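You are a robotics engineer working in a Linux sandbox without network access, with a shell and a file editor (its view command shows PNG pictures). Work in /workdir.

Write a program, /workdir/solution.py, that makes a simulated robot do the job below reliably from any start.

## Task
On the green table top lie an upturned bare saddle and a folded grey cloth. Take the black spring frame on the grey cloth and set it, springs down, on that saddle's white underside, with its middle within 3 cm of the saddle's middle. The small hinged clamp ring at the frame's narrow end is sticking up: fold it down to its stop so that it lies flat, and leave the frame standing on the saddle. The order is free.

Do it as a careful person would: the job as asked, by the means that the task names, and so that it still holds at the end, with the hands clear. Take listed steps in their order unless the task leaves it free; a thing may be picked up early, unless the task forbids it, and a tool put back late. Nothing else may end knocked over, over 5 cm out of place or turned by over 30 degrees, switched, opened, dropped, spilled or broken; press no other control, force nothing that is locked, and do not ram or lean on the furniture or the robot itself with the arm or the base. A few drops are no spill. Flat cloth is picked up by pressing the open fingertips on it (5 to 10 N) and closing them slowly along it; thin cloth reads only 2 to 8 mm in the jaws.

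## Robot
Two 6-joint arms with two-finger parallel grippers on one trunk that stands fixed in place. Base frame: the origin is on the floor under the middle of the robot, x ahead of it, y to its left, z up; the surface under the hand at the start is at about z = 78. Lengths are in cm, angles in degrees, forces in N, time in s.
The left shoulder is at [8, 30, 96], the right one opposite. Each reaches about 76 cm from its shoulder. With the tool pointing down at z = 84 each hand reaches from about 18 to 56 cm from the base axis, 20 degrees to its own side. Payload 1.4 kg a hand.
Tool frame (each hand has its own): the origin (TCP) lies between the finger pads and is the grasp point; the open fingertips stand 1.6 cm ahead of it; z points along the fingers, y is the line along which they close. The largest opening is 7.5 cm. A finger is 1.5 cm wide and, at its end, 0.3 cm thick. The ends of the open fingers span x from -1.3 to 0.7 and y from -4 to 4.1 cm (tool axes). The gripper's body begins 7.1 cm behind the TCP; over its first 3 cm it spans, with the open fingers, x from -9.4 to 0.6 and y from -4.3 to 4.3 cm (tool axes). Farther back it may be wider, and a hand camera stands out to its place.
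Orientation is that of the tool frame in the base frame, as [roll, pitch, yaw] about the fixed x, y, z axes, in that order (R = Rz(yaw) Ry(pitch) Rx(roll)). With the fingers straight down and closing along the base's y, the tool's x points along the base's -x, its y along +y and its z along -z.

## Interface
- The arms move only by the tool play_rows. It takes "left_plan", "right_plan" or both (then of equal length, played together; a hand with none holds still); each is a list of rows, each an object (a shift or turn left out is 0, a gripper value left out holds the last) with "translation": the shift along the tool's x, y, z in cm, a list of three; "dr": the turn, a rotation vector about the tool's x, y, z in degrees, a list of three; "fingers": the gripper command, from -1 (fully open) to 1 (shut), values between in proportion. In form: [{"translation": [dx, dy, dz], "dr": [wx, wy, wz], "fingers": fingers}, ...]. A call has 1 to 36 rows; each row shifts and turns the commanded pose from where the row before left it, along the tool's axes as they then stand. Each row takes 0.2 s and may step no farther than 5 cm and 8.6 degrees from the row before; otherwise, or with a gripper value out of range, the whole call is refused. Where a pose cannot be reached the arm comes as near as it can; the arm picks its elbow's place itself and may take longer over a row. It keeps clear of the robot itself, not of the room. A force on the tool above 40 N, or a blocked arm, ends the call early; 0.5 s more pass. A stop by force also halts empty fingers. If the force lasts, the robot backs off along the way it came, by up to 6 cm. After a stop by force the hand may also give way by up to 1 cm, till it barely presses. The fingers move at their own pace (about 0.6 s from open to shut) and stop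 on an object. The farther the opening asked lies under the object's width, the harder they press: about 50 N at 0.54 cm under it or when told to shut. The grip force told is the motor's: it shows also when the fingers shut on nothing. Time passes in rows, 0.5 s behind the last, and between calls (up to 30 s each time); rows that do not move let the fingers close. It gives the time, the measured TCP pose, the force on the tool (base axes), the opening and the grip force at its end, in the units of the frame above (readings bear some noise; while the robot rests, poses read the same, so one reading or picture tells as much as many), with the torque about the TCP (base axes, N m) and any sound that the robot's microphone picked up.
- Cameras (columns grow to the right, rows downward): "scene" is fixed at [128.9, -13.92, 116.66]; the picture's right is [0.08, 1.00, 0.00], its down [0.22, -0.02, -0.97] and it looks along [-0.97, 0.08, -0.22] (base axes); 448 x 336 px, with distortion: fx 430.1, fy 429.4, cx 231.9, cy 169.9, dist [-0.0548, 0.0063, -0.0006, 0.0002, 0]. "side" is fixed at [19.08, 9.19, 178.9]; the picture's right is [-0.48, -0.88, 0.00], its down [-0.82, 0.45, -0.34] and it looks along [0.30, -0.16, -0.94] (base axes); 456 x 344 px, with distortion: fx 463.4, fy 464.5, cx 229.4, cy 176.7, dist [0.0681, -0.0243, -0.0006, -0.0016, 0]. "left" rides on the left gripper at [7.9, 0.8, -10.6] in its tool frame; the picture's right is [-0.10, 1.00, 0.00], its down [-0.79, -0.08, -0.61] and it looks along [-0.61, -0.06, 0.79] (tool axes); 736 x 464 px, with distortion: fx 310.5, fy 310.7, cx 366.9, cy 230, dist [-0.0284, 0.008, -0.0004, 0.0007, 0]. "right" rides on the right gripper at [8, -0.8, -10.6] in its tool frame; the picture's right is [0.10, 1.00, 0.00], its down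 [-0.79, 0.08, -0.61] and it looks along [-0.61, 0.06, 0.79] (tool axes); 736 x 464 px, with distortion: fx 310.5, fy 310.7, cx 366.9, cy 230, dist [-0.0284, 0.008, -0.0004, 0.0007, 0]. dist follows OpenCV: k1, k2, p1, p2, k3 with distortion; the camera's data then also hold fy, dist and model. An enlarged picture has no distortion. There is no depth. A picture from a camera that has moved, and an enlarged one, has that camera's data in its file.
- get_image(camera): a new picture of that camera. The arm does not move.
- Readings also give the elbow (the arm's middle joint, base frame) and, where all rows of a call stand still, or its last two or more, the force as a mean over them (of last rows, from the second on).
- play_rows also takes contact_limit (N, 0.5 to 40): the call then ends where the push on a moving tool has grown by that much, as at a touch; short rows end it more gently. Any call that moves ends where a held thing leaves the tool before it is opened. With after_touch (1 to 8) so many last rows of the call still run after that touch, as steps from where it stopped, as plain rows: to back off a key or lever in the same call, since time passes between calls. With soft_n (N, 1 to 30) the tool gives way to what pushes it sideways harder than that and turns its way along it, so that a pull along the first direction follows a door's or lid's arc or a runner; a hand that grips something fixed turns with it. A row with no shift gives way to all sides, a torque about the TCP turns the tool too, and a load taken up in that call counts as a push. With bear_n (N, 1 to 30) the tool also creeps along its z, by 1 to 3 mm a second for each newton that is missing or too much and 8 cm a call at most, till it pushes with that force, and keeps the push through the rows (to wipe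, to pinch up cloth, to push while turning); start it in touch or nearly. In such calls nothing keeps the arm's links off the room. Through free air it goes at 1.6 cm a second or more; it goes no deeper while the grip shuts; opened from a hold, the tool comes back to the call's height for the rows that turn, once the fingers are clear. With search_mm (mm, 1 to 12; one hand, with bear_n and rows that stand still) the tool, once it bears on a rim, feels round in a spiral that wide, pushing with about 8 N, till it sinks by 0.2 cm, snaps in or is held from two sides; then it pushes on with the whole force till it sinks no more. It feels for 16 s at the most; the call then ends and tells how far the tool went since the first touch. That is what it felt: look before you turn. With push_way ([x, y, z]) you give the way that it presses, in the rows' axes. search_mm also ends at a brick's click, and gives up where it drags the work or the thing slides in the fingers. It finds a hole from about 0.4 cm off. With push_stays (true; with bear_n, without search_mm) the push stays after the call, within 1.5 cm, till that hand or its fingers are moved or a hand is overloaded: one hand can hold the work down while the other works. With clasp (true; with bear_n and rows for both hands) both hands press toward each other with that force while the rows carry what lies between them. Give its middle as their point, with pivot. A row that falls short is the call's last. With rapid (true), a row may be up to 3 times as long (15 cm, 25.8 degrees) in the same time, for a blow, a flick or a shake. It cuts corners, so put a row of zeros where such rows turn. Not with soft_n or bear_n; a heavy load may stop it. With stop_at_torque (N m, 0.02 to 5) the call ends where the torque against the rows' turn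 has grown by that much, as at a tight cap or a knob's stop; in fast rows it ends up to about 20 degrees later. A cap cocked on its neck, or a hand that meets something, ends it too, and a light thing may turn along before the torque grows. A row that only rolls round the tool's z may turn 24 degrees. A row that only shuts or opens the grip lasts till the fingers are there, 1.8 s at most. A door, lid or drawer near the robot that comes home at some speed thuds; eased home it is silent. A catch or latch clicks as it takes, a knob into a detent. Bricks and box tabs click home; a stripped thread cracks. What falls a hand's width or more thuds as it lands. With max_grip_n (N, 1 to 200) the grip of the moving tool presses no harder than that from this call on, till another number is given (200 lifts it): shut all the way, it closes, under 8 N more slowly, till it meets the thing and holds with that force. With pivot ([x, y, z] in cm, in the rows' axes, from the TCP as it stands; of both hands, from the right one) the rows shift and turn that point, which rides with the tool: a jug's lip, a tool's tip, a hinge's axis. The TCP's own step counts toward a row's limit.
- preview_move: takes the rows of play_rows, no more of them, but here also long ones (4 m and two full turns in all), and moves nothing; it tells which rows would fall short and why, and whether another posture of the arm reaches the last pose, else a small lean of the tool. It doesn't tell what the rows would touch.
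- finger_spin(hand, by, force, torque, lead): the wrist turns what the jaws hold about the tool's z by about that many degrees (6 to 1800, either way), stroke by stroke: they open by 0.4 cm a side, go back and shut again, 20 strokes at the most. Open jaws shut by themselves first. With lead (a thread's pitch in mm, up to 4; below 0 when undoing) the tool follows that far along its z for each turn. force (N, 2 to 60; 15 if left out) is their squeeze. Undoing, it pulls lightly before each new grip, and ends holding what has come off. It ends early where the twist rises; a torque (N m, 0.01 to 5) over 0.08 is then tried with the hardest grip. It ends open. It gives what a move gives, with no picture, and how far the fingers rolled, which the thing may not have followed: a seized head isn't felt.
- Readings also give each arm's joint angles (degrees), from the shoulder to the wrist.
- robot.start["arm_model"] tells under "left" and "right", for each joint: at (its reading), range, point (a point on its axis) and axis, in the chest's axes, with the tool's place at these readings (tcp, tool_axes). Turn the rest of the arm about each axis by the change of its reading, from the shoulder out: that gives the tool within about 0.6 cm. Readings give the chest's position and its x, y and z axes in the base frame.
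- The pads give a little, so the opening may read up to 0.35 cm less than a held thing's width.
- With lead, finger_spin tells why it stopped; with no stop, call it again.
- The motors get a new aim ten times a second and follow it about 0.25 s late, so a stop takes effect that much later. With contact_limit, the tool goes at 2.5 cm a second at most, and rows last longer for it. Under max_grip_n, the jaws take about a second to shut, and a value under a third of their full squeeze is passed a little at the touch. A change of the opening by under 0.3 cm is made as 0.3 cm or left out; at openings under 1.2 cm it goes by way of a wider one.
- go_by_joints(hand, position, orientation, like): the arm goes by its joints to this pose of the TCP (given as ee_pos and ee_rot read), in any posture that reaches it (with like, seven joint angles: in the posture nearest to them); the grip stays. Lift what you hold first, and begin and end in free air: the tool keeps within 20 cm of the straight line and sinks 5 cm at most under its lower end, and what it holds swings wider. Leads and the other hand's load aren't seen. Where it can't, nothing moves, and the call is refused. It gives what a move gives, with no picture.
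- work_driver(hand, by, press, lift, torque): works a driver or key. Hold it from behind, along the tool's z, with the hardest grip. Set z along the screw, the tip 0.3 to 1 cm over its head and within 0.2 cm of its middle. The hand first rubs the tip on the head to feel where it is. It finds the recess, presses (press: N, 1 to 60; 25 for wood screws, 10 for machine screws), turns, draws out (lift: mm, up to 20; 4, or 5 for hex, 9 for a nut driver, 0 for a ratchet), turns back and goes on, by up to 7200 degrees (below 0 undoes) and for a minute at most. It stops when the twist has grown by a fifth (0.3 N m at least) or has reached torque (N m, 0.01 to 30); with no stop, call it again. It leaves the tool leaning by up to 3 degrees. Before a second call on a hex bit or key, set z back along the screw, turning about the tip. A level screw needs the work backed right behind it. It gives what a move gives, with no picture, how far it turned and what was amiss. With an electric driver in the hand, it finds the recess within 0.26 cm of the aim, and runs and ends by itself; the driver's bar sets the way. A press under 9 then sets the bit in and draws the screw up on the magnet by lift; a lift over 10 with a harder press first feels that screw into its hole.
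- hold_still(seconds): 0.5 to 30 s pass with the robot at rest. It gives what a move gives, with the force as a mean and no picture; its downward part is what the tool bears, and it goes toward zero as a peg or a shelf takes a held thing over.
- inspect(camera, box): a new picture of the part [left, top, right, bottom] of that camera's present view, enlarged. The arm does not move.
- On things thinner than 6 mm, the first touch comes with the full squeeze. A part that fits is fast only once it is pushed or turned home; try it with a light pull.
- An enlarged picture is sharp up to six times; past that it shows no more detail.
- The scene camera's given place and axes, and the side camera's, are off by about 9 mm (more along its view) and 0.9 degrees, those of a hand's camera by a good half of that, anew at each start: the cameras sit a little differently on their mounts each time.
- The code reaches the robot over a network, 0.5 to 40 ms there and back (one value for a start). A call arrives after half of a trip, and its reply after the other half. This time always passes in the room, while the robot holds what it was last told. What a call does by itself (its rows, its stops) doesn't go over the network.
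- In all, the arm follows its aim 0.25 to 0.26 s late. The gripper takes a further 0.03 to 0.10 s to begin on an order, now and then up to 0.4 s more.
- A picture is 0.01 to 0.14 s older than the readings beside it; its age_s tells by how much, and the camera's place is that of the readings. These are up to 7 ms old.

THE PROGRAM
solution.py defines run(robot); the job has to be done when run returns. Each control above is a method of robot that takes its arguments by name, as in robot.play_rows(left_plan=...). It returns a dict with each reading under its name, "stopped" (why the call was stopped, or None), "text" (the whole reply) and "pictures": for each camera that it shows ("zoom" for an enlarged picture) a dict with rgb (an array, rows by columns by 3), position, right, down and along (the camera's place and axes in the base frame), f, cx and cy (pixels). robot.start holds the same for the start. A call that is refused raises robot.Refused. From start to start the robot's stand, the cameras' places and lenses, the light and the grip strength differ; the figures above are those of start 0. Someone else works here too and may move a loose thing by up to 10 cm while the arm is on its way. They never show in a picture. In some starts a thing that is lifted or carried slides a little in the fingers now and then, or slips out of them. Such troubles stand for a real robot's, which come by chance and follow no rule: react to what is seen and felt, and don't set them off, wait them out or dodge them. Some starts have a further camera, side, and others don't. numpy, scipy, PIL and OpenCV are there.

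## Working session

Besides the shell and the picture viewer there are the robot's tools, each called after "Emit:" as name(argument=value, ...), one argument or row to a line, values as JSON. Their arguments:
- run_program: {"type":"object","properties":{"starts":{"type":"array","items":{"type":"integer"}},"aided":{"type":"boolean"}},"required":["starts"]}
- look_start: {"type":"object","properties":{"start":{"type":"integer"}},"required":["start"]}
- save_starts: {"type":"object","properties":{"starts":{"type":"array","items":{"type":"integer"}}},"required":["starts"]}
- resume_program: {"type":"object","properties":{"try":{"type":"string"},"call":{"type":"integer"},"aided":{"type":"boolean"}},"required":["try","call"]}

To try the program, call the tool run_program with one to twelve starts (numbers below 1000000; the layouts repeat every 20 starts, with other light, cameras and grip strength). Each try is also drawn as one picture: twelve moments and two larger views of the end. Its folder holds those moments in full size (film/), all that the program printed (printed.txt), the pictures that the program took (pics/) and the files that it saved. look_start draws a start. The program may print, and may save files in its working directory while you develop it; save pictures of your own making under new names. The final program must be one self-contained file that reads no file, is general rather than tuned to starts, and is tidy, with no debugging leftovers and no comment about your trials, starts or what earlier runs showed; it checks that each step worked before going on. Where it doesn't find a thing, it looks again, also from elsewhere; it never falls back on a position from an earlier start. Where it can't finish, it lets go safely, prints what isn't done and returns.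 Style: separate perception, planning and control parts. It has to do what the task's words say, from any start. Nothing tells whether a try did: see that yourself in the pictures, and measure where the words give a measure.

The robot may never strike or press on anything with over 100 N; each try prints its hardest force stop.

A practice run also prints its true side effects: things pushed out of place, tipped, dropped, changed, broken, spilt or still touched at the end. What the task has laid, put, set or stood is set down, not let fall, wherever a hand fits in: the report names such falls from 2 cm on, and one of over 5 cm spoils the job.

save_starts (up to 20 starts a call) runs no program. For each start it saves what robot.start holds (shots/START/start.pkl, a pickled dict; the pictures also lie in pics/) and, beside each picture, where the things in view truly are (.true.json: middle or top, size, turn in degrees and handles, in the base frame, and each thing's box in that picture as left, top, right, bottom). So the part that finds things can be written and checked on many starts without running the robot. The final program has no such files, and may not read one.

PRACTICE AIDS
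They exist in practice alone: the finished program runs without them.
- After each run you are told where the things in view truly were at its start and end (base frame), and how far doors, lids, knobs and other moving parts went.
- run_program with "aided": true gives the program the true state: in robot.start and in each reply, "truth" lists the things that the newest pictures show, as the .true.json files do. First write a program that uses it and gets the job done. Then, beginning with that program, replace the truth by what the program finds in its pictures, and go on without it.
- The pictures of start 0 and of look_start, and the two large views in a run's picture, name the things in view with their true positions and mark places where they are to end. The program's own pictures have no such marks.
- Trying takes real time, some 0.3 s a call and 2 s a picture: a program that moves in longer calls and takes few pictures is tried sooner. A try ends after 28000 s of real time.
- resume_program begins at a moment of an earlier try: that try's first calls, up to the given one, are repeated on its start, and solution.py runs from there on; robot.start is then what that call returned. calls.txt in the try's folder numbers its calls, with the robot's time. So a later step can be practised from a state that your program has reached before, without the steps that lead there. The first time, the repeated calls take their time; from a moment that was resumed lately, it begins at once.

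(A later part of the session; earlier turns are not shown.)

```bash
cd /workdir; ls dev src; wc -l src/*; cat src/a_*.py src/b_*.py
```

```text
dev:
base.py
base2.py
build.sh
carry.sh
ev.py
exp1.py
exp2.py
exp3.py
final_026.py
final_029.py
fit2.py
fit3.py
fitmodel.py
fitsaddle.py
fitsaddle2.py
fus.pkl
fus2.pkl
m319.png
mont.py
per.py
sol_011.py
src_011
src_020
src_029
sum.py
t1.py
t10.py
t2.py
t20.py
t21.py
t22.py
t3.py
t30.py
t31.py
t32.py
t33.py
t4.py
t40.py
t41.py
t42.py
t5.py
t6.py
t7.py
t8.py
t9.py
tipped.png
v_drop.py
v_grasp.py
v_noside.py
v_relay.py
v_wrong.py
views.pkl
wrap.py

src:
a_head.py
b_shapes.py
c_vision.py
d_scene.py
e_plan.py
f_control.py
g_job.py
   74 src/a_head.py
   92 src/b_shapes.py
  354 src/c_vision.py
  106 src/d_scene.py
  207 src/e_plan.py
  150 src/f_control.py
  300 src/g_job.py
 1283 total
"""Fold the clamp ring of a saddle's spring frame flat and stand the frame on the upturned saddle.

Lengths are in cm, angles in degrees; a pose is a 4 x 4 matrix in the robot's base frame.
"""
from collections import namedtuple
from contextlib import suppress
from itertools import product

import cv2
import numpy as np
from scipy.ndimage import map_coordinates
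from scipy.spatial.transform import Rotation

TABLE_Z = 78.0
HANDS = ("left", "right")


# ----------------------------------------------------------------------------------------------
# Geometry
# ----------------------------------------------------------------------------------------------

def make_pose(rotation=np.eye(3), position=(0, 0, 0)):
    pose = np.eye(4)
    pose[:3, :3], pose[:3, 3] = rotation, position
    return pose


def shift(x, y, z):
    return make_pose(position=(x, y, z))


def turn(axis, angle):
    return make_pose(Rotation.from_euler(axis, angle, degrees=True).as_matrix())


def inverse(pose):
    return make_pose(pose[:3, :3].T, -pose[:3, :3].T @ pose[:3, 3])


def apply(pose, points):
    return np.asarray(points, float) @ pose[:3, :3].T + pose[:3, 3]


def difference(a, b):
    """Shift and rotation vector, in base axes, that take pose b to pose a."""
    rotation = Rotation.from_matrix(a[:3, :3] @ b[:3, :3].T).as_rotvec(degrees=True)
    return np.r_[a[:3, 3] - b[:3, 3], rotation]


def displaced(pose, change):
    """The pose after a shift and a turn about its own origin, as difference() gives them."""
    rotation = Rotation.from_rotvec(change[3:], degrees=True).as_matrix()
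    return make_pose(rotation @ pose[:3, :3], pose[:3, 3] + change[:3])


def gap(a, b):
    """Distance and angle between two poses."""
    change = difference(a, b)
    return np.linalg.norm(change[:3]), np.linalg.norm(change[3:])


def heading(pose):
    return np.degrees(np.arctan2(pose[1, 0] - pose[0, 1], pose[0, 0] + pose[1, 1]))


def lean(pose):
    return np.degrees(np.arccos(np.clip(pose[2, 2], -1, 1)))


def level_at(pose, z):
    """The pose set upright at a height."""
    return shift(*pose[:2, 3], z) @ turn("z", heading(pose))


# ----------------------------------------------------------------------------------------------
# Perception: the shapes of the parts
# ----------------------------------------------------------------------------------------------
# The spring frame and the saddle have their origins in the middle of the plane where they meet,
# x toward the narrow end and z up.

CHEEK_SPAN = 6.0  # across the two plates that clamp the rails on either side of the hinge
HINGE = np.array([1.4, 0.0, 7.3])
RING_MIDDLE, RING_RADIUS, RING_HALF_DEPTH = 2.2, 1.46, 1.0
SPRINGS = ((-5.9, 5.5, 2.42), (-5.9, -5.5, -0.66), (5.95, 3.3, 3.32), (5.95, -3.3, 0.18))  # x, y, phase
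PAN_HEIGHT, RIM_HEIGHT, RIM_INSET = 7.8, 0.8, 0.62
PAN_RADII = (12.7, 13.2, 11.7, 10.2, 9.5, 9.3, 9.4, 10.2, 10.8, 11.4, 11.8, 12.3,
             12.5, 12.1, 11.9, 11.5, 10.8, 9.8, 9.6, 9.3, 9.9, 10.5, 12.2, 13.0)

Shape = namedtuple("Shape", "wires solids")  # wires: (points, radius); solids: corners of convex pieces


def circle(radius, count=16):
    angles = np.linspace(0, 2 * np.pi, count, endpoint=False)
    return np.reshape(radius, (-1, 1)) * np.c_[np.cos(angles), np.sin(angles)]


def disc_stack(axis, middle, levels):
    """Corners of a convex turned part; levels holds (place along the axis, radius)."""
    return np.vstack([np.insert(circle(radius) + middle, axis, place, axis=1) for place, radius in levels])


def coil(x, y, phase):
    turns = 4.82
    along = np.linspace(0, turns, 88)
    radius = np.interp(np.minimum(along, turns - along), (0.73, 1.54), (0.59, 2.1))
    angle = phase + 2 * np.pi * along
    height = np.interp(along, (1.22, turns - 1.22), (0.23, 5.74))
    return np.c_[x + radius * np.cos(angle), y + radius * np.sin(angle), height]


def resampled(corners, step=0.7):
    corners = np.asarray(corners, float)
    way = np.r_[0, np.cumsum(np.linalg.norm(np.diff(corners, axis=0), axis=1))]
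    stops = np.linspace(0, way[-1], int(way[-1] / step) + 2)
    return np.stack([np.interp(stops, way, column) for column in corners.T], axis=1)


def frame_body():
    """The spring frame without its ring."""
    wires, solids = [], []
    for x, y, phase in SPRINGS:
        wires.append((coil(x, y, phase), 0.22))
        solids.append(disc_stack(2, (x, y), ((6.13, 1.0), (6.5, 1.0), (7.0, 0.35))))
        solids.append(disc_stack(2, (x, y), ((5.3, 0.65), (6.1, 0.65))))
    for side in (1, -1):
        rail = np.array([(-6.1, 5.33, 6.55), (-4.07, 2.44, 6.7), (-2.4, 2.27, 6.95),
                         (2.97, 2.22, 7.1), (5.05, 2.48, 6.4), (6.03, 2.51, 6.37)]) * (1, side, 1)
        wires.append((resampled(rail), 0.29))
        wires.append((resampled([(-0.5, 2.3 * side, 7.25), (3.3, 2.3 * side, 7.25)]), 0.52))
        solids.append(disc_stack(1, HINGE[::2], ((1.41 * side, 1.34), (2.87 * side, 1.34))))
        solids.append(disc_stack(1, HINGE[::2], ((2.5 * side, 0.69), (3.89 * side, 0.69))))
    across = np.linspace(-1, 1, 15)
    wires.append((np.c_[-6.6 + 1.2 * across ** 2, 4.9 * across, np.full(15, 5.95)], 0.21))
    wires.append((resampled([(6.43, -3, 6.0), (6.43, 3, 6.0)]), 0.21))
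    wires.append((resampled([HINGE - (0, 1.5, 0), HINGE + (0, 1.5, 0)]), 0.4))
    return Shape(wires, solids)


def ring_axes(angle):
    """The ring's place in the frame at a hinge angle (0 is flat): x runs from the hinge through the ring."""
    return shift(*HINGE) @ turn("y", -angle)


def ring_solids(angle):
    arc = np.linspace(-2.55, 2.55, 15)
    wall = np.c_[RING_MIDDLE + RING_RADIUS * np.cos(arc), RING_RADIUS * np.sin(arc)]
    wall = np.vstack([(-0.7, -0.93), wall, (-0.7, 0.93)])
    inner = wall + (np.array([RING_MIDDLE, 0]) - wall) * 0.11
    return [apply(ring_axes(angle), [(*corner, z) for corner in (*wall[i:i + 2], *inner[i:i + 2])
                                     for z in (-RING_HALF_DEPTH, RING_HALF_DEPTH)])
            for i in range(len(wall) - 1)]


FRAME_BODY = frame_body()
PAN_EDGE = np.c_[circle(PAN_RADII, len(PAN_RADII)), np.zeros(len(PAN_RADII))]
RIM_EDGE = np.c_[circle(np.add(PAN_RADII, RIM_INSET), len(PAN_RADII)), np.full(len(PAN_RADII), RIM_HEIGHT)]
FINGER_SECTIONS = ((1.5, -0.4, 0.15), (-2.5, -3.9, 1.2), (-7.0, -7.8, 2.0))  # tool z, far edge's x, thickness
FINGER_NEAR_EDGE = 0.68


def finger_shape(opening):
    """Both fingers in the tool's axes."""
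    return Shape([], [np.array([(x, side * (opening / 2 + y), z) for z, far, thick in FINGER_SECTIONS
                                for x in (far, FINGER_NEAR_EDGE) for y in (0, thick)]) for side in (1, -1)])
```

```bash
cd /workdir; cat src/c_*.py src/d_*.py
```

```text
# ----------------------------------------------------------------------------------------------
# Perception: fitting the shapes to pictures
# ----------------------------------------------------------------------------------------------

Outline = namedtuple("Outline", "pixels normals depths")  # the normals point to the bright side
Fit = namedtuple("Fit", "pose score seen")  # share of the outline that has an edge, and that is in view
Ring = namedtuple("Ring", "angle lead")
NO_FIT = Fit(np.eye(4), 0.0, 0.0)


def worth(fit):
    return fit.score * np.sqrt(fit.seen)


class View:
    """An undistorted picture with its camera."""

    def __init__(self, picture):
        self.pose = make_pose(
            Rotation.from_matrix(np.c_[picture["right"], picture["down"], picture["along"]]).as_matrix(),
            picture["position"])
        self.focal = np.array([picture["f"], picture.get("fy", picture["f"])], float)
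        self.centre = np.array([picture["cx"], picture["cy"]], float)
        self.rgb = np.asarray(picture["rgb"])
        if picture.get("dist") is not None:
            lens = np.diag([*self.focal, 1.0])
            lens[:2, 2] = self.centre
            maps = cv2.initUndistortRectifyMap(lens, np.asarray(picture["dist"], float), None, lens,
                                               self.rgb.shape[1::-1], cv2.CV_32FC1)
            self.rgb = cv2.remap(self.rgb, *maps, cv2.INTER_LINEAR, borderMode=cv2.BORDER_REPLICATE)
        self.grey = cv2.cvtColor(self.rgb, cv2.COLOR_RGB2GRAY).astype(np.float32)
        self.tone = np.log(cv2.GaussianBlur(self.grey, (0, 0), 0.8) + 20)
        self.free = np.ones(self.grey.shape, np.uint8)

    def project(self, points):
        """Pixels and depths of points in the base frame."""
        local = apply(inverse(self.pose), points)
        depth = np.maximum(local[..., 2], 0.5)
        return local[..., :2] / depth[..., None] * self.focal + self.centre, depth

    def rays(self, pixels):
        """Directions through pixels, scaled to depth 1."""
        local = np.c_[(np.atleast_2d(pixels) - self.centre) / self.focal, np.ones(len(np.atleast_2d(pixels)))]
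        return local @ self.pose[:3, :3].T

    def scale_at(self, point):
        """Pixels per cm."""
        return self.focal[0] / max(self.project(point)[1], 5.0)

    def shows(self, pixels):
        height, width = self.free.shape
        columns, rows = np.round(pixels).astype(int).T
        inside = (columns > 2) & (columns < width - 3) & (rows > 2) & (rows < height - 3)
        return inside & (self.free[rows.clip(0, height - 1), columns.clip(0, width - 1)] > 0)

    def tone_at(self, pixels):
        return map_coordinates(self.tone, [pixels[..., 1], pixels[..., 0]], order=1, mode="nearest")


def subpixel(pixels):
    return np.round(np.clip(pixels, -5000, 5000) * 16).astype(np.int32)


def depth_picture(view, pose, shape):
    """The shape drawn as the camera would see it: depth where it is, zero elsewhere."""
    pieces = []
    for points, radius in shape.wires:
        pixels, depth = view.project(apply(pose, points))
        run = np.gradient(pixels, axis=0)
        across = run[:, ::-1] * (1, -1) / (np.linalg.norm(run, axis=1, keepdims=True) + 1e-9)
        across *= (radius * view.focal[0] / depth)[:, None]
        one, other = subpixel(pixels + across), subpixel(pixels - across)
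        pieces += zip(depth[1:], np.stack([one[:-1], one[1:], other[1:], other[:-1]], axis=1))
    for corners in shape.solids:
        pixels, depth = view.project(apply(pose, corners))
        pieces.append((depth.mean(), cv2.convexHull(subpixel(pixels))))
    picture = np.zeros(view.grey.shape, np.float32)
    for depth, polygon in sorted(pieces, key=lambda piece: -piece[0]):
        if depth > 2:
            cv2.fillConvexPoly(picture, polygon, float(depth), shift=4)
    return picture


def outline_of(depths, bright_outside=True, most=700):
    mask = (depths > 0).astype(np.uint8)
    rows, columns = np.nonzero(mask - cv2.erode(mask, cv2.getStructuringElement(cv2.MORPH_CROSS, (3, 3))))
    keep = np.unique(np.linspace(0, len(rows) - 1, min(most, len(rows))).astype(int))
    rows, columns = rows[keep], columns[keep]
    soft = cv2.GaussianBlur(mask.astype(np.float32), (0, 0), 1.0)
    slope = np.stack([cv2.Sobel(soft, -1, *order)[rows, columns] for order in ((1, 0), (0, 1))], axis=1)
    size = np.linalg.norm(slope, axis=1)
    clear = size > 1.0
    normals = slope[clear] / size[clear, None] * (-1 if bright_outside else 1)
    return Outline(np.c_[columns, rows][clear].astype(float), normals, depths[rows, columns][clear])


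def dark_outline(shape):
    return lambda view, pose: outline_of(depth_picture(view, pose, shape))


def pan_outline(view, pose):
    """Outline of as much of the saddle's white underside as its rim lets the camera see."""
    sectors = [np.array([a, b, 0.8 * b, 0.8 * a]) for a, b in zip(PAN_EDGE, np.roll(PAN_EDGE, 1, axis=0))]
    depths = depth_picture(view, pose, Shape([], sectors))
    middle = depth_picture(view, pose, Shape([], [0.85 * PAN_EDGE]))
    opening = np.zeros(depths.shape, np.uint8)
    cv2.fillPoly(opening, [subpixel(view.project(apply(pose, RIM_EDGE))[0])], 1, shift=4)
    return outline_of(np.where(depths > 0, depths, middle) * opening, bright_outside=False, most=300)


def nearest_edges(view, outline, reach, contrast=0.1):
    """For each outline point: how far along its normal a dark-to-bright edge lies, and how clear it is."""
    steps = np.arange(-np.ceil(reach) - 2, np.ceil(reach) + 3)
    tones = view.tone_at(outline.pixels[:, None] + steps[:, None] * outline.normals[:, None])
    rise = tones[:, 2:] - tones[:, :-2]
    peak = (rise[:, 1:-1] >= rise[:, :-2]) & (rise[:, 1:-1] >= rise[:, 2:])
    merit = np.tanh(rise[:, 1:-1] / (3 * contrast)) * peak * np.exp(-0.7 * (steps[2:-2] / reach) ** 2)
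    best, each = merit.argmax(axis=1), np.arange(len(merit))
    before, at, after = (rise[each, best + i] for i in range(3))
    offset = steps[best + 2] + np.clip(0.5 * (before - after) / np.minimum(before - 2 * at + after, -1e-6), -0.5, 0.5)
    found = outline.pixels + offset[:, None] * outline.normals
    tangents = outline.normals[:, ::-1] * (1, -1)
    skew = np.abs(view.tone_at(found + tangents) - view.tone_at(found - tangents))
    clarity = np.clip(at / contrast - 0.3, 0, 1) * peak[each, best] * (skew < 0.6 * at)
    return offset, clarity * view.shows(outline.pixels)


def agreement(view, outline, roughness=0.09, contrast=0.1):
    """For each outline point, from 0 to 1, whether the picture has its edge within roughness (cm)."""
    tolerance = np.maximum(1.4, roughness * view.focal[0] / outline.depths)
    offset, clarity = nearest_edges(view, outline, 2 * np.median(tolerance), contrast)
    return clarity / (1 + (offset / tolerance) ** 4)


def fit_pose(view, outline_at, guess, doubt, reaches=(0.8, 0.6, 0.4, 0.3, 0.2, 0.15, 0.15), extent=None,
             roughness=0.09, contrast=0.1):
    """Moves a guessed pose till its outline lies on the picture's edges.

    doubt holds the guess's standard deviations in the order of difference(); reaches are the
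    distances, in cm, over which edges are sought in each round; extent is a set of the shape's
    points by which to tell how much of it is in view.
    """
    pose, scale = guess, view.scale_at(guess[:3, 3])
    stiffness = np.diag(1 / np.square(np.asarray(doubt, float)))
    for reach in reaches:
        outline = outline_at(view, pose)
        if len(outline.pixels) < 30:
            return Fit(guess, 0.0, 0.0)
        reach = max(2.0, reach * scale)
        offset, clarity = nearest_edges(view, outline, reach, contrast)
        rays = view.rays(outline.pixels)
        arms = view.pose[:3, 3] + rays * outline.depths[:, None] - pose[:3, 3]
        slant = (outline.normals * (outline.pixels - view.centre)).sum(axis=1)
        pull = np.c_[outline.normals * view.focal, -slant] @ view.pose[:3, :3].T / outline.depths[:, None]
        slopes = np.c_[pull, np.radians(np.cross(arms, pull))]
        change = np.zeros(6)
        for _ in range(5):
            weights = clarity / (1 + ((offset - slopes @ change) / (0.35 * reach)) ** 2) ** 2 / reach ** 2
            change = np.linalg.solve((slopes.T * weights) @ slopes + stiffness,
                                     (slopes.T * weights) @ offset + stiffness @ difference(guess, pose))
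        pose = displaced(pose, change)
    outline = outline_at(view, pose)
    shown = view.shows(outline.pixels)
    if shown.sum() < 30:
        return Fit(guess, 0.0, 0.0)
    score = agreement(view, outline, roughness, contrast)[shown].mean()
    seen = shown.mean() if extent is None else view.shows(view.project(apply(pose, extent))[0]).mean()
    return Fit(pose, float(score), float(seen))


def wire_samples():
    """Points on the frame's wires and the wires' directions there."""
    thin = [points for points, radius in FRAME_BODY.wires if radius < 0.3]
    points = np.vstack(thin)
    runs = np.vstack([np.gradient(wire, axis=0) for wire in thin])
    lengths = np.linalg.norm(runs, axis=1)
    chosen = np.searchsorted(np.cumsum(lengths), np.arange(0.5, lengths.sum(), 1.5))
    return points[chosen], runs[chosen] / lengths[chosen, None]


WIRE_POINTS, WIRE_RUNS = wire_samples()


def spread_out(view, cues, scale, slack):
    """Maps of a cue, one per direction, widened by slack (cm) and less what is usual around each pixel."""
    size = 2 * int(round(slack * scale)) + 1
    near = cv2.getStructuringElement(cv2.MORPH_ELLIPSE, (size, size))
    maps = np.array([cv2.dilate(cue, near) for cue in cues])
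    maps -= 0.7 * cv2.blur(maps.mean(axis=0), (int(3 * scale) + 1,) * 2)
    return np.pad(maps * view.free, ((0, 0), (1, 1), (1, 1)))


def wire_cues(view, scale):
    """For 8 directions over half a turn, how much each pixel looks like a dark wire."""
    tone = cv2.GaussianBlur(view.tone, (0, 0), max(0.3, 0.1 * scale))

    def moved(picture, x, y):
        return cv2.warpAffine(picture, np.float32([[1, 0, x], [0, 1, y]]), picture.shape[::-1],
                              borderMode=cv2.BORDER_REPLICATE)

    ridges = []
    for x, y in circle(max(2.0, 0.42 * scale), 16)[:8]:
        line = (tone + moved(tone, 0.7 * x, 0.7 * y) + moved(tone, -0.7 * x, -0.7 * y)) / 3
        ridges.append(np.maximum(np.minimum(moved(line, -y, x), moved(line, y, -x)) - line, 0))
    ridges = np.array(ridges)
    return np.tanh(ridges / 0.2) * (ridges >= 0.7 * ridges.max(axis=0))


def edge_cues(view):
    """For 16 directions over a full turn, how much each pixel looks like a step from dark to bright."""
    down, right = np.gradient(view.tone)
    size = np.hypot(right, down)
    return [np.tanh(size / 0.1) * (right * x + down * y > 0.94 * size) for x, y in circle(1).astype(np.float32)]


def votes_for(view, maps, points, directions, shifts):
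    """How well points with their directions in the picture match the maps under each of many shifts."""
    layer = np.round(np.arctan2(directions[:, 1], directions[:, 0]) * 8 / np.pi).astype(np.int32) % len(maps)
    local = apply(inverse(view.pose), points).astype(np.float32)
    moves = (shifts @ view.pose[:3, :3]).astype(np.float32)
    near = 1 / np.maximum(local[:, 2] + moves[:, 2:], 1)
    columns, rows = (((local[:, i] + moves[:, i:i + 1]) * near * np.float32(view.focal[i])
                      + np.float32(view.centre[i] + 1.5)).clip(0, maps.shape[2 - i] - 1).astype(np.int32)
                     for i in (0, 1))
    return maps[layer, rows, columns].mean(axis=1)


def wire_votes(view, maps, pose, shifts):
    points = apply(pose, WIRE_POINTS)
    middle = points + shifts.mean(axis=0)
    runs = view.project(middle + 0.1 * WIRE_RUNS @ pose[:3, :3].T)[0] - view.project(middle)[0]
    return votes_for(view, maps, points, runs, shifts)


def grid(*spans):
    """All points of a regular grid; each span is (half width, step)."""
    axes = [np.arange(-round(half / step), round(half / step) + 1) * step for half, step in spans]
    return np.stack(np.meshgrid(*axes, indexing="ij"), axis=-1).reshape(-1, len(spans))


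def best_leads(leads, count):
    """The poses with the most votes, leaving out those that nearly repeat a better one."""
    chosen = []
    for _, pose in sorted(leads, key=lambda lead: -lead[0]):
        if len(chosen) < count and all(np.any(np.greater(gap(pose, other), (1.0, 8))) for other in chosen):
            chosen.append(pose)
    return chosen


def search_frame(view, poses, half_width, doubt, tries=4):
    """Seeks the spring frame at the given poses, each shifted sideways by up to half_width (x, y)."""
    scale = view.scale_at(poses[0][:3, 3])
    cues = wire_cues(view, scale)
    coarse, fine = spread_out(view, cues, scale, 0.45), spread_out(view, cues, scale, 0.15)
    shifts = grid((half_width[0], 0.7), (half_width[1], 0.7), (0, 1))
    leads = []
    for pose in poses:
        for part in np.array_split(shifts, len(shifts) // 1200 + 1):
            votes = wire_votes(view, coarse, pose, part)
            leads.append((votes.max(), shift(*part[votes.argmax()]) @ pose))
    nudges = grid((0.9, 0.3), (0.9, 0.3), (1.5, 1.5)) @ view.pose[:3, :3].T
    closer = []
    for pose in best_leads(leads, 5 * tries):
        about = pose @ shift(0, 0, 4)
        options = [displaced(about, np.r_[0, 0, 0, twist]) @ shift(0, 0, -4) for twist in grid((4, 4), (4, 4), (4, 4))]
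        votes = np.array([wire_votes(view, fine, option, nudges) for option in options])
        option, nudge = np.unravel_index(votes.argmax(), votes.shape)
        closer.append((votes.max(), shift(*nudges[nudge]) @ options[option]))
    fits = [track_frame(view, pose, doubt) for pose in best_leads(closer, tries)]
    return max(fits, key=worth)


def search_saddle(view, poses, half_width, doubt, tries=4):
    """Seeks a white pan in a black rim at the given poses, each shifted sideways by up to half_width."""
    shifts = grid((half_width[0], 0.8), (half_width[1], 0.8), (0, 1))
    height, width = view.tone.shape

    def tones(points):
        pixels = view.project(points + shifts[:, None])[0]
        columns, rows = np.round(pixels).astype(int).transpose(2, 0, 1)
        inside = (columns >= 0) & (columns < width) & (rows >= 0) & (rows < height)
        return np.where(inside, view.tone[rows.clip(0, height - 1), columns.clip(0, width - 1)], np.nan)

    leads = []
    for pose in poses:
        contrast = tones(apply(pose, 0.84 * PAN_EDGE)) - tones(apply(pose, RIM_EDGE * (1.02, 1.02, 0.8)))
        votes = np.nan_to_num(np.clip(contrast - 0.3, 0, 1)).mean(axis=1)
        leads.append((votes.max(), shift(*shifts[votes.argmax()]) @ pose))
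    fits = [track_saddle(view, pose, doubt) for pose in best_leads(leads, tries)]
    return max(fits, key=worth)


def track_saddle(view, guess, doubt):
    return fit_pose(view, pan_outline, guess, doubt, reaches=(1.5, 1.2, 1.0, 0.8, 0.6, 0.5, 0.5),
                    extent=PAN_EDGE, roughness=0.22, contrast=0.25)


def track_frame(view, guess, doubt):
    return fit_pose(view, dark_outline(FRAME_BODY), guess, doubt, extent=WIRE_POINTS)


def refind(view, shape, guesses, half_widths, doubt, scale):
    """Seeks a dark shape's outline close around some guesses; this also works from very near."""
    maps = spread_out(view, edge_cues(view), scale, 0.14)
    shifts = grid(*((half_width, 0.25) for half_width in half_widths))
    leads = []
    for pose in guesses:
        outline = outline_of(depth_picture(view, pose, shape), most=400)
        if len(outline.pixels) >= 30:
            points = view.pose[:3, 3] + view.rays(outline.pixels) * outline.depths[:, None]
            votes = votes_for(view, maps, points, outline.normals, shifts)
            leads += [(votes[i], shift(*shifts[i]) @ pose) for i in np.argsort(-votes)[:60]]
    fits = [fit_pose(view, dark_outline(shape), pose, doubt, reaches=(0.4, 0.3, 0.3, 0.2, 0.15, 0.15))
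            for pose in best_leads(leads, 3)]
    return max(fits, key=lambda fit: fit.score, default=NO_FIT)


def refind_frame(view, guess):
    return refind(view, FRAME_BODY, [guess @ turn("z", yaw) for yaw in (-4, 0, 4)], (2, 2, 1.25),
                  (1, 1, 1, 3, 3, 3), view.scale_at(apply(guess, HINGE)))


def camera_mount(view, tool, opening):
    """The hand camera's true place in the tool's axes, found from the fingertips that it sees."""
    last_row = view.project(apply(tool, (FINGER_NEAR_EDGE, 0, -3.0)))[0][1]
    view.free[int(last_row):] = 0
    fit = refind(view, finger_shape(opening), [tool], (2, 2, 2), (0.5, 0.5, 0.5, 0.15, 0.15, 0.15),
                 view.scale_at(tool[:3, 3]))
    return Fit(inverse(fit.pose) @ view.pose, fit.score, fit.seen)


def hide_gripper(view, tool, opening):
    """Takes the camera's own gripper out of the part of the picture that counts."""
    body = np.array([(x, y, -7.0) for x in (-9.4, 1.0) for y in (-6.5, 6.5)] + [(1.0, y, -10.5) for y in (-6.5, 6.5)])
    covered = depth_picture(view, tool, Shape([], finger_shape(opening).solids + [body])) > 0
    view.free[cv2.dilate(covered.astype(np.uint8), np.ones((7, 7))) > 0] = 0


def ring_angle_in(view, pose):
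    """The hinge angle that the picture bears out best, and its lead over angles well away from it."""
    angles = np.r_[-9:15:1.5, 15:106:3]
    body = (depth_picture(view, pose, FRAME_BODY) > 0).astype(np.uint8)
    open_air = cv2.dilate(body, np.ones((3, 3))) == 0
    votes = np.zeros(len(angles))
    for i, angle in enumerate(angles):
        outline = outline_of(depth_picture(view, pose, Shape([], ring_solids(angle))), most=2000)
        if len(outline.pixels):
            columns, rows = outline.pixels.astype(int).T
            counts = open_air[rows, columns] & view.shows(outline.pixels)
            votes[i] = (agreement(view, outline)[counts] - 0.35).sum() / view.scale_at(apply(pose, HINGE))
    best = votes.argmax()
    return Ring(float(angles[best]), float(votes[best] - votes[np.abs(angles - angles[best]) > 10].max()))


# ----------------------------------------------------------------------------------------------
# Perception: finding the parts
# ----------------------------------------------------------------------------------------------

WORK_MIDDLE, WORK_HALF_WIDTH = (54, 0), (20, 40)
PAN_Z = TABLE_Z + PAN_HEIGHT
CLOTH_Z = TABLE_Z + 2.0
SURE_AFAR, SURE_NEAR = 0.6, 0.42  # the least worth of a fit that is believed
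DISTANCE_SCALE = 0.982  # a fit puts the frame a little farther from the camera than it is

# The frame's stances. After a fall it may be upright, astride the saddle's rim, or on its side against it.
ON_CLOTH = [shift(0, 0, CLOTH_Z - 0.5)]
AFTER_A_FALL = [*(shift(0, 0, z) for z in (TABLE_Z, CLOTH_Z, PAN_Z)),
                *(displaced(shift(0, 0, PAN_Z), np.r_[0, 0, 0, tilt, 0]) for tilt in circle(26, 6)),
                *(shift(0, 0, TABLE_Z + 6.3) @ turn("x", roll) for roll in (-68, 68))]


def variants(pose, yaws, heights):
    return [shift(0, 0, z) @ pose @ turn("z", yaw) for yaw in yaws for z in heights]


def frame_anywhere(view, stances):
    poses = [shift(*WORK_MIDDLE, 0) @ turn("z", yaw) @ stance for yaw in range(0, 360, 10) for stance in stances]
    return search_frame(view, poses, WORK_HALF_WIDTH, (3, 3, 1, 4, 4, 10))


def frame_around(view, guess, half_width, yaws=(-8, 0, 8)):
    return search_frame(view, variants(guess, yaws, (-2.5, 0, 2.5)), (half_width, half_width), (2, 2, 2, 6, 6, 6))


def saddle_anywhere(view):
    poses = variants(shift(*WORK_MIDDLE, PAN_Z), range(0, 360, 15), (0,))
    return search_saddle(view, poses, WORK_HALF_WIDTH, (3, 3, 1, 2, 2, 15))


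def saddle_around(view, guess):
    return search_saddle(view, variants(guess, range(-30, 31, 10), (-3, 0, 3)), (13, 13), (3, 3, 2, 3, 3, 10))


def relative_pose(sightings, saddle):
    """The frame's pose in the saddle's axes, from pictures that show both.

    The error in a camera's place drops out between two fits in the same picture. A picture
    counts little along its line of sight, so the lines of several are crossed.
    """
    to_saddle, estimates = saddle[:3, :3].T, []
    for camera, seen_frame, seen_saddle in sightings:
        sight = seen_frame.pose[:3, 3] - camera
        offset = camera + DISTANCE_SCALE * sight - seen_saddle.pose[:3, 3]
        pose = make_pose(seen_saddle.pose[:3, :3].T @ seen_frame.pose[:3, :3], to_saddle @ offset)
        estimates.append((worth(seen_frame) * worth(seen_saddle), pose, to_saddle @ sight))
    best = max(estimates, key=lambda estimate: estimate[0])[1]
    total, pull = np.zeros((6, 6)), np.zeros(6)
    for weight, pose, sight in estimates:
        if np.all(np.less(gap(pose, best), (6, 14))):
            firmness = np.eye(6)
            firmness[:3, :3] -= 0.97 * np.outer(sight, sight) / (sight @ sight)
            total += weight * firmness
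            pull += weight * firmness @ difference(pose, best)
    return displaced(best, np.linalg.solve(total, pull))


def frame_and_saddle(views, frame_guesses, saddle_guess):
    """The saddle's pose, and the frame's pose relative to it (None for what isn't seen)."""
    saddles, sightings = [], []
    for view in views:
        saddle = saddle_around(view, saddle_guess)
        if worth(saddle) >= SURE_NEAR:
            saddles.append(saddle)
            fits = (frame_around(view, guess, 7) for guess in frame_guesses)
            frame = next((fit for fit in fits if worth(fit) >= SURE_NEAR), None)
            if frame is not None:
                sightings.append((view.pose[:3, 3], frame, saddle))
    if not saddles:
        return None, None
    saddle = level_at(max(saddles, key=worth).pose, PAN_Z)
    return saddle, relative_pose(sightings, saddle) if sightings else None


def box_around(view, point, reach):
    """The part of a picture within reach (cm) of a point, or None if the point is out of view."""
    pixel, size = view.project(point)[0], np.array(view.grey.shape[::-1])
    if np.any(pixel < 0) or np.any(pixel > size):
        return None
    half = np.minimum(reach * view.scale_at(point) * np.array([1, 0.75]), size / 2)
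    middle = np.clip(pixel, half, size - half)
    return [int(edge) for edge in (*(middle - half), *(middle + half))]


class FixedCameras:
    """The cameras of the room, however many there are."""

    def __init__(self, robot):
        self.robot = robot
        self.first_views = {name: View(picture) for name, picture in robot.start["pictures"].items()
                            if name not in HANDS}

    def look(self):
        return [View(self.robot.get_image(camera=name)["pictures"][name]) for name in self.first_views]

    def look_at(self, point, reach):
        boxes = {name: box_around(view, point, reach) for name, view in self.first_views.items()}
        return [View(self.robot.inspect(camera=name, box=box)["pictures"]["zoom"])
                for name, box in boxes.items() if box]
```

```bash
cd /workdir; cat src/e_*.py src/f_*.py
```

```text
# ----------------------------------------------------------------------------------------------
# Planning
# ----------------------------------------------------------------------------------------------

TOOL_DOWN = make_pose(np.diag([-1.0, 1.0, -1.0]))


def tool_axes(yaw, tilt):
    """The tool pointing down, then tilted forward, then turned about the vertical."""
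    return turn("z", yaw) @ turn("y", -tilt) @ TOOL_DOWN


class Kinematics:
    """One arm's joints, to tell beforehand which poses it reaches."""

    def __init__(self, start, hand):
        model = start["arm_model"][hand]
        chest = make_pose(np.array(start["chest axes"], float).T, start["chest position"])
        axes = np.array(model["axis"], float) @ chest[:3, :3].T
        real = np.linalg.norm(axes, axis=1) > 0.5
        self.axes = axes[real] / np.linalg.norm(axes[real], axis=1, keepdims=True)
        self.points = apply(chest, model["point"])[real]
        self.rest = np.array(model["at"], float)[real]
        self.limits = np.array(model["range"], float)[real]
        self.tool = chest @ make_pose(Rotation.from_matrix(np.array(model["tool_axes"]).T).as_matrix(), model["tcp"])

    def bearing(self, point):
        """Direction from the shoulder to a point, seen from above."""
        x, y = (np.asarray(point) - self.points[0])[:2]
        return np.degrees(np.arctan2(y, x))

    def forward(self, angles):
        """The tool's pose, and each joint's point and axis."""
        chain, points, axes = np.eye(4), [], []
        for point, axis, angle in zip(self.points, self.axes, np.radians(angles - self.rest)):
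            points.append(apply(chain, point))
            axes.append(chain[:3, :3] @ axis)
            rotation = cv2.Rodrigues(axis * angle)[0]
            chain = chain @ make_pose(rotation, point - rotation @ point)
        return chain @ self.tool, np.array(points), np.array(axes)

    def margin(self, pose):
        """Degrees left to the nearest joint limit at a pose; negative if the arm can't get there."""
        angles, lever = self.rest.copy(), 15.0
        for _ in range(40):
            tool, points, axes = self.forward(angles)
            error = np.r_[pose[:3, 3] - tool[:3, 3], lever * cv2.Rodrigues(pose[:3, :3] @ tool[:3, :3].T)[0].ravel()]
            if np.linalg.norm(error) < 0.05:
                return float(np.min([angles - self.limits[:, 0], self.limits[:, 1] - angles]))
            slopes = np.vstack([np.cross(axes, tool[:3, 3] - points).T, lever * axes.T])
            step = np.linalg.solve(slopes.T @ slopes + 0.5 * np.eye(6), slopes.T @ error)
            angles = np.clip(angles + np.degrees(step * min(1, 0.4 / np.abs(step).max())), *self.limits.T)
        return -float(np.linalg.norm(error))


def steps_between(start, end, step, angle):
    """Evenly spaced poses after start, up to end."""
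    change = difference(end, start)
    count = int(np.ceil(max(1, np.linalg.norm(change[:3]) / step, np.linalg.norm(change[3:]) / angle)))
    return [displaced(start, change * (i + 1) / count) for i in range(count)]


def viewpoints(hand, target, distance, azimuths, elevations):
    """Tool poses in reach from which the hand's camera sees the target clear of the fingers."""
    mount, sight = hand.mount.pose, np.radians(20)
    line = mount[:3, :3] @ (0, -np.sin(sight), np.cos(sight))
    off_tool = np.degrees(np.arctan2(-line[0], line[2]))
    for azimuth, elevation in product(azimuths, elevations):
        axes = tool_axes(azimuth, 90 - elevation - off_tool)
        pose = shift(*(target - axes[:3, :3] @ (mount[:3, 3] + distance * line))) @ axes
        if hand.arm.margin(pose) > 4:
            yield pose


def table_viewpoint(hand, y):
    """Where a hand looks over one half of the table; None if it can't."""
    return next(viewpoints(hand, np.array([WORK_MIDDLE[0], y, CLOTH_Z]), 42, (-30 * hand.side, 0), (38, 32)), None)


def frame_viewpoint(hand, frame, offsets):
    """Where a hand looks at the frame, from the first of some directions that it can; None if from none."""
    middle = apply(frame, (0, 0, 4))
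    azimuths = [heading(frame) + offset for offset in offsets] + [hand.arm.bearing(middle)]
    return next(viewpoints(hand, middle, 28, azimuths, (37, 30)), None)


def saddle_viewpoint(hand, saddle, other_tool):
    """Where a hand watches the saddle from its own side, out of the other hand's way; None if nowhere."""
    other_hand = apply(other_tool, [(0, 0, -back) for back in (0, 12, 24)])
    azimuths = [-hand.side * azimuth for azimuth in (45, 35, 25, 10)]
    posts = viewpoints(hand, apply(saddle, (0, 0, 4)), 42, azimuths, (33, 27))
    return next((post for post in posts if np.linalg.norm(other_hand - post[:3, 3], axis=1).min() > 18), None)


def parking_place(hand):
    return shift(35, 38 * hand.side, 98) @ tool_axes(0, 10)


def sag(hand, pose):
    """How far a command has to lead the tool, near a pose, to bear the frame's weight."""
    bearing = np.radians(hand.arm.bearing(pose[:3, 3]))
    x, y = np.cos(bearing), np.sin(bearing)
    return np.array([1.6 * x, 1.6 * y, 3.5, 6.5 * y, -6.5 * x, 0])


class FoldPlan:
    """Poses of the shut fingers, in the frame's axes, that fold the ring.

    A steep ring is pushed over with the fingertips in its hole. That loses its lever toward the
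    end, so the last part is pressed down with the fingers' underside on the ring's far edge.
    """

    STEEP = 42

    def __init__(self, yaw):
        self.axes = tool_axes(yaw, 47)

    def behind(self, angle, distance):
        return shift(*apply(ring_axes(angle), (2.7, 0, distance))) @ self.axes @ shift(-0.15, 0, -1.5)

    def over(self, angle, overlap, height):
        edge = apply(ring_axes(angle), (RING_MIDDLE + RING_RADIUS, 0, RING_HALF_DEPTH)) + (0, 0, height)
        return shift(*edge) @ self.axes @ shift(-FINGER_NEAR_EDGE, 0, overlap - 1.5)

    def ready(self, angle):
        return self.behind(angle, 3.4) if angle > self.STEEP else self.over(angle, 0.7, 2.6)

    def push(self, angle, tries):
        """An arc about the hinge; it runs on farther with each try that has failed."""
        return [shift(0.5 * tries * part, 0, 0) @ self.behind(angle + (12 - angle) * part, 0.5)
                for part in np.linspace(0, 1, 6)]

    def press(self, angle):
        return [self.over(angle, 0.8, 0.2), self.over(0, 1.2, -1)]


def plan_fold(hands, frame):
    """The hand that folds the ring, and its plan; None if the ring is out of reach."""
    for yaw in (0, 15, -15, 30, -30):
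        plan = FoldPlan(yaw)
        poses = [frame @ pose for pose in (plan.ready(80), plan.ready(0), plan.over(0, 1.2, 0))]
        margins = [min(map(hand.arm.margin, poses)) for hand in hands]
        if max(margins) > 4:
            return hands[int(np.argmax(margins))], plan
    return None


# The saddle's studs have the springs' pattern. Turned a little, the springs stand between them.
SEATS = (shift(-0.3, -0.2, 0) @ turn("z", -27), shift(-0.3, 0.2, 0) @ turn("z", 27))
# The fingertips take the cheeks just short of the hinge's nuts, which is near the frame's centre of mass.
GRASPS = [shift(HINGE[0] - 2.3, 0, HINGE[2] - 0.1) @ tool_axes(0, tilt) for tilt in (58, 63, 68, 50)]
APPROACH = (shift(-7.3, 0, 5.8), shift(-3.5, 0, 2.3))
HOVER_Z = PAN_Z + 5.0  # a frame carried at this height clears the saddle's rim
LEAST_MARGIN, AMPLE_MARGIN = 15, 45  # at the joints' limits; a loaded arm is unsteady when nearly straight

CarryPlan = namedtuple("CarryPlan", "hand grasp place")  # the tool on the frame, the frame where it is put


def lowest_point(frame):
    return apply(frame, WIRE_POINTS)[:, 2].min()


def is_tipped(frame):
    return lean(frame) > 25


def standing(frame):
    """A hand's view of the standing frame, set right by what it must stand on."""
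    return frame if lean(frame) > 8 else level_at(frame, PAN_Z if frame[2, 3] > CLOTH_Z + 3 else CLOTH_Z)


def lift_path(frame):
    """The frame is drawn off what its springs rest on, then raised and set level."""
    drawn_off = frame @ shift(0, 0, 5)
    return [drawn_off, level_at(drawn_off, HOVER_Z)]


def keeps_clear(hand, tool, saddle):
    """Whether the hand's camera and the lower corners of its body keep off the saddle and the table."""
    points = apply(tool, [hand.mount.pose[:3, 3], (1, 5, -7), (1, -5, -7)])
    x, y, z = apply(inverse(saddle), points).T
    return np.all((points[:, 2] > TABLE_Z + 3) & ((z > RIM_HEIGHT + 2.2) | (np.hypot(x / 18, y / 15.5) > 1)))


def best_carry(hands, frame, places, saddle):
    """The hand, grasp and place with the most room at the joints' limits; None if nothing is in reach."""
    best, most = None, LEAST_MARGIN
    for grasp, hand, place in product(GRASPS, hands, places):
        if most < AMPLE_MARGIN and all(keeps_clear(hand, end @ grasp, saddle) for end in (frame, place)):
            poses = [end @ grasp for end in (frame, frame @ APPROACH[0], place)]
            loaded = [level_at(end, HOVER_Z) @ grasp for end in (frame, place)]
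            margin = min(map(hand.arm.margin, poses + [displaced(pose, sag(hand, pose)) for pose in loaded]))
            if margin > most:
                best, most = CarryPlan(hand, grasp, place), margin
    return best


def plan_carry(hands, frame, saddle):
    return best_carry(hands, frame, [saddle @ seat for seat in SEATS], saddle)


def plan_relay(hands, frame, saddle, free_place):
    """A carry to a free place, with the frame turned so that a hand can take it on to the saddle."""
    stops = [free_place @ turn("z", yaw) for yaw in (0, 40, -40)]
    return best_carry(hands, frame, [stop for stop in stops if plan_carry(hands, stop, saddle)], saddle)


# ----------------------------------------------------------------------------------------------
# Control: one hand
# ----------------------------------------------------------------------------------------------

OPEN, SHUT = -1.0, 1.0
TRAVEL_Z = 96.0
MOST_TRAIL = 5.5  # an arm that trails its command by much more is taken for blocked


class Setback(Exception):
    """A step didn't work out; the job goes on from a fresh look."""


class Hand:
    """One arm with its gripper and camera.

    The joints are soft, so the commanded pose (aim) is kept apart from the measured one. What the
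    camera sees is off by the same error as the arm's readings, so the two are used together.
    """

    def __init__(self, robot, name):
        self.robot, self.name = robot, name
        self.side = 1 if name == "left" else -1
        self.arm = Kinematics(robot.start, name)
        self.readings = robot.start
        self.aim, self.aim_is_known = self.pose, True
        self.fingers = OPEN
        self.given_mount = inverse(self.pose) @ View(robot.start["pictures"][name]).pose
        self.mount = Fit(self.given_mount, 0.4, 1.0)
        self.calibrate(robot.start["pictures"][name])

    @property
    def pose(self):
        rotation = Rotation.from_euler("xyz", self.readings[f"{self.name}_ee_rot"], degrees=True)
        return make_pose(rotation.as_matrix(), self.readings[f"{self.name}_ee_pos"])

    @property
    def trail(self):
        return difference(self.aim, self.pose)

    @property
    def opening(self):
        return self.readings[f"{self.name}_width"]

    @property
    def holds_frame(self):
        return self.fingers == SHUT and self.opening > 0.3

    def check_hold(self):
        if not self.holds_frame:
            raise Setback("the spring frame has left the fingers")

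    def play(self, rows):
        self.readings = self.robot.play_rows(**{f"{self.name}_plan": rows})

    def grip(self, fingers):
        self.play([{"fingers": fingers}])
        self.fingers = fingers

    def command(self, poses, step=3.5, angle=7.0):
        """Steps the commanded pose through poses."""
        aims = [self.aim]
        for pose in poses:
            aims += steps_between(aims[-1], pose, step, angle)
        for first in range(1, len(aims), 36):
            part = aims[first - 1:first + 36]
            rows = [inverse(before) @ after for before, after in zip(part, part[1:])]
            self.play([{"translation": row[:3, 3].tolist(),
                        "dr": Rotation.from_matrix(row[:3, :3]).as_rotvec(degrees=True).tolist()} for row in rows])
            self.aim = part[-1]
            if self.readings["stopped"] or "out of reach" in self.readings["text"]:
                reason = self.readings["stopped"] or f"the {self.name} hand fell short of a pose"
                self.take_stock()
                raise Setback(reason)

    def take_stock(self):
        """After a stop: lets the arm and the fingers come to rest, and reckons what is commanded now."""
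        self.readings = self.robot.hold_still(seconds=0.6)
        self.aim = displaced(self.pose, self.holds_frame * sag(self, self.pose))
        self.aim_is_known = False

    def follow(self, poses, step=3.5, angle=7.0):
        """Moves the tool through poses, allowing for how far it now trails its command."""
        self.command([displaced(pose, self.trail) for pose in poses], step, angle)

    def settle(self, pose, within=0.3):
        """Corrects what is left of the way to a pose; a loaded arm is slowed, as it tends to overshoot."""
        pace = 0.3 if self.holds_frame else 1.5
        for _ in range(3):
            change = difference(pose, self.pose)
            change[2] = min(change[2], max(0, MOST_TRAIL - self.trail[2]))
            if np.linalg.norm(change[:3]) < within and np.linalg.norm(change[3:]) < 6 * within:
                break
            self.command([displaced(self.aim, 0.8 * change)], pace, 2 * pace)

    def travel(self, pose):
        """Takes the empty hand to a pose high over the work; it rises and opens first."""
        there = np.all(np.less(gap(pose, self.aim), (1.5, 4)))
        rise = TRAVEL_Z - self.pose[2, 3]
        if rise > 2 and not there:
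            self.command([shift(0, 0, rise) @ self.pose])
        if self.fingers == SHUT:
            self.grip(OPEN)
        if not self.aim_is_known:
            self.renew_aim()
        if not there:
            self.command([pose])

    def renew_aim(self):
        """Commands the present pose outright, since a stop leaves the commanded one uncertain."""
        self.aim, self.aim_is_known = self.pose, True
        self.readings = self.robot.go_by_joints(
            hand=self.name, position=self.readings[f"{self.name}_ee_pos"],
            orientation=self.readings[f"{self.name}_ee_rot"], like=self.readings[f"{self.name}_joint angles"])

    def lower(self):
        """Lowers the held frame till what lies under it has all its weight."""
        for _ in range(8):
            height = self.pose[2, 3]
            self.command([shift(0, 0, -1) @ self.pose], 0.7, 2)
            if height - self.pose[2, 3] < 0.25 or not self.holds_frame:
                return
        raise Setback("the spring frame hasn't come to stand on anything")

    def back_off(self):
        """Lets go and draws the hand out of the frame, up and back; empty shut fingers stay shut."""
        if self.holds_frame:
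            self.grip(OPEN)
        ahead = self.pose[:2, 2] / max(np.linalg.norm(self.pose[:2, 2]), 0.3)
        self.command([shift(*(-back * ahead), up) @ self.pose for back, up in ((0.7, 3), (5, 7))], 1.5)

    def calibrate(self, picture):
        """Finds how the camera sits on the hand, unless an earlier picture showed that better."""
        view = View(picture)
        mount = camera_mount(view, view.pose @ inverse(self.given_mount), self.opening)
        if mount.score > self.mount.score:
            self.mount = mount

    def look(self):
        """A picture of this hand's camera, set right for how the camera sits, without the gripper."""
        picture = self.robot.get_image(camera=self.name)["pictures"][self.name]
        if self.mount.score < 0.7 and self.opening > 7:
            self.calibrate(picture)
        view = View(picture)
        tool = view.pose @ inverse(self.given_mount)
        view.pose = tool @ self.mount.pose
        hide_gripper(view, tool, self.opening)
        return view
```

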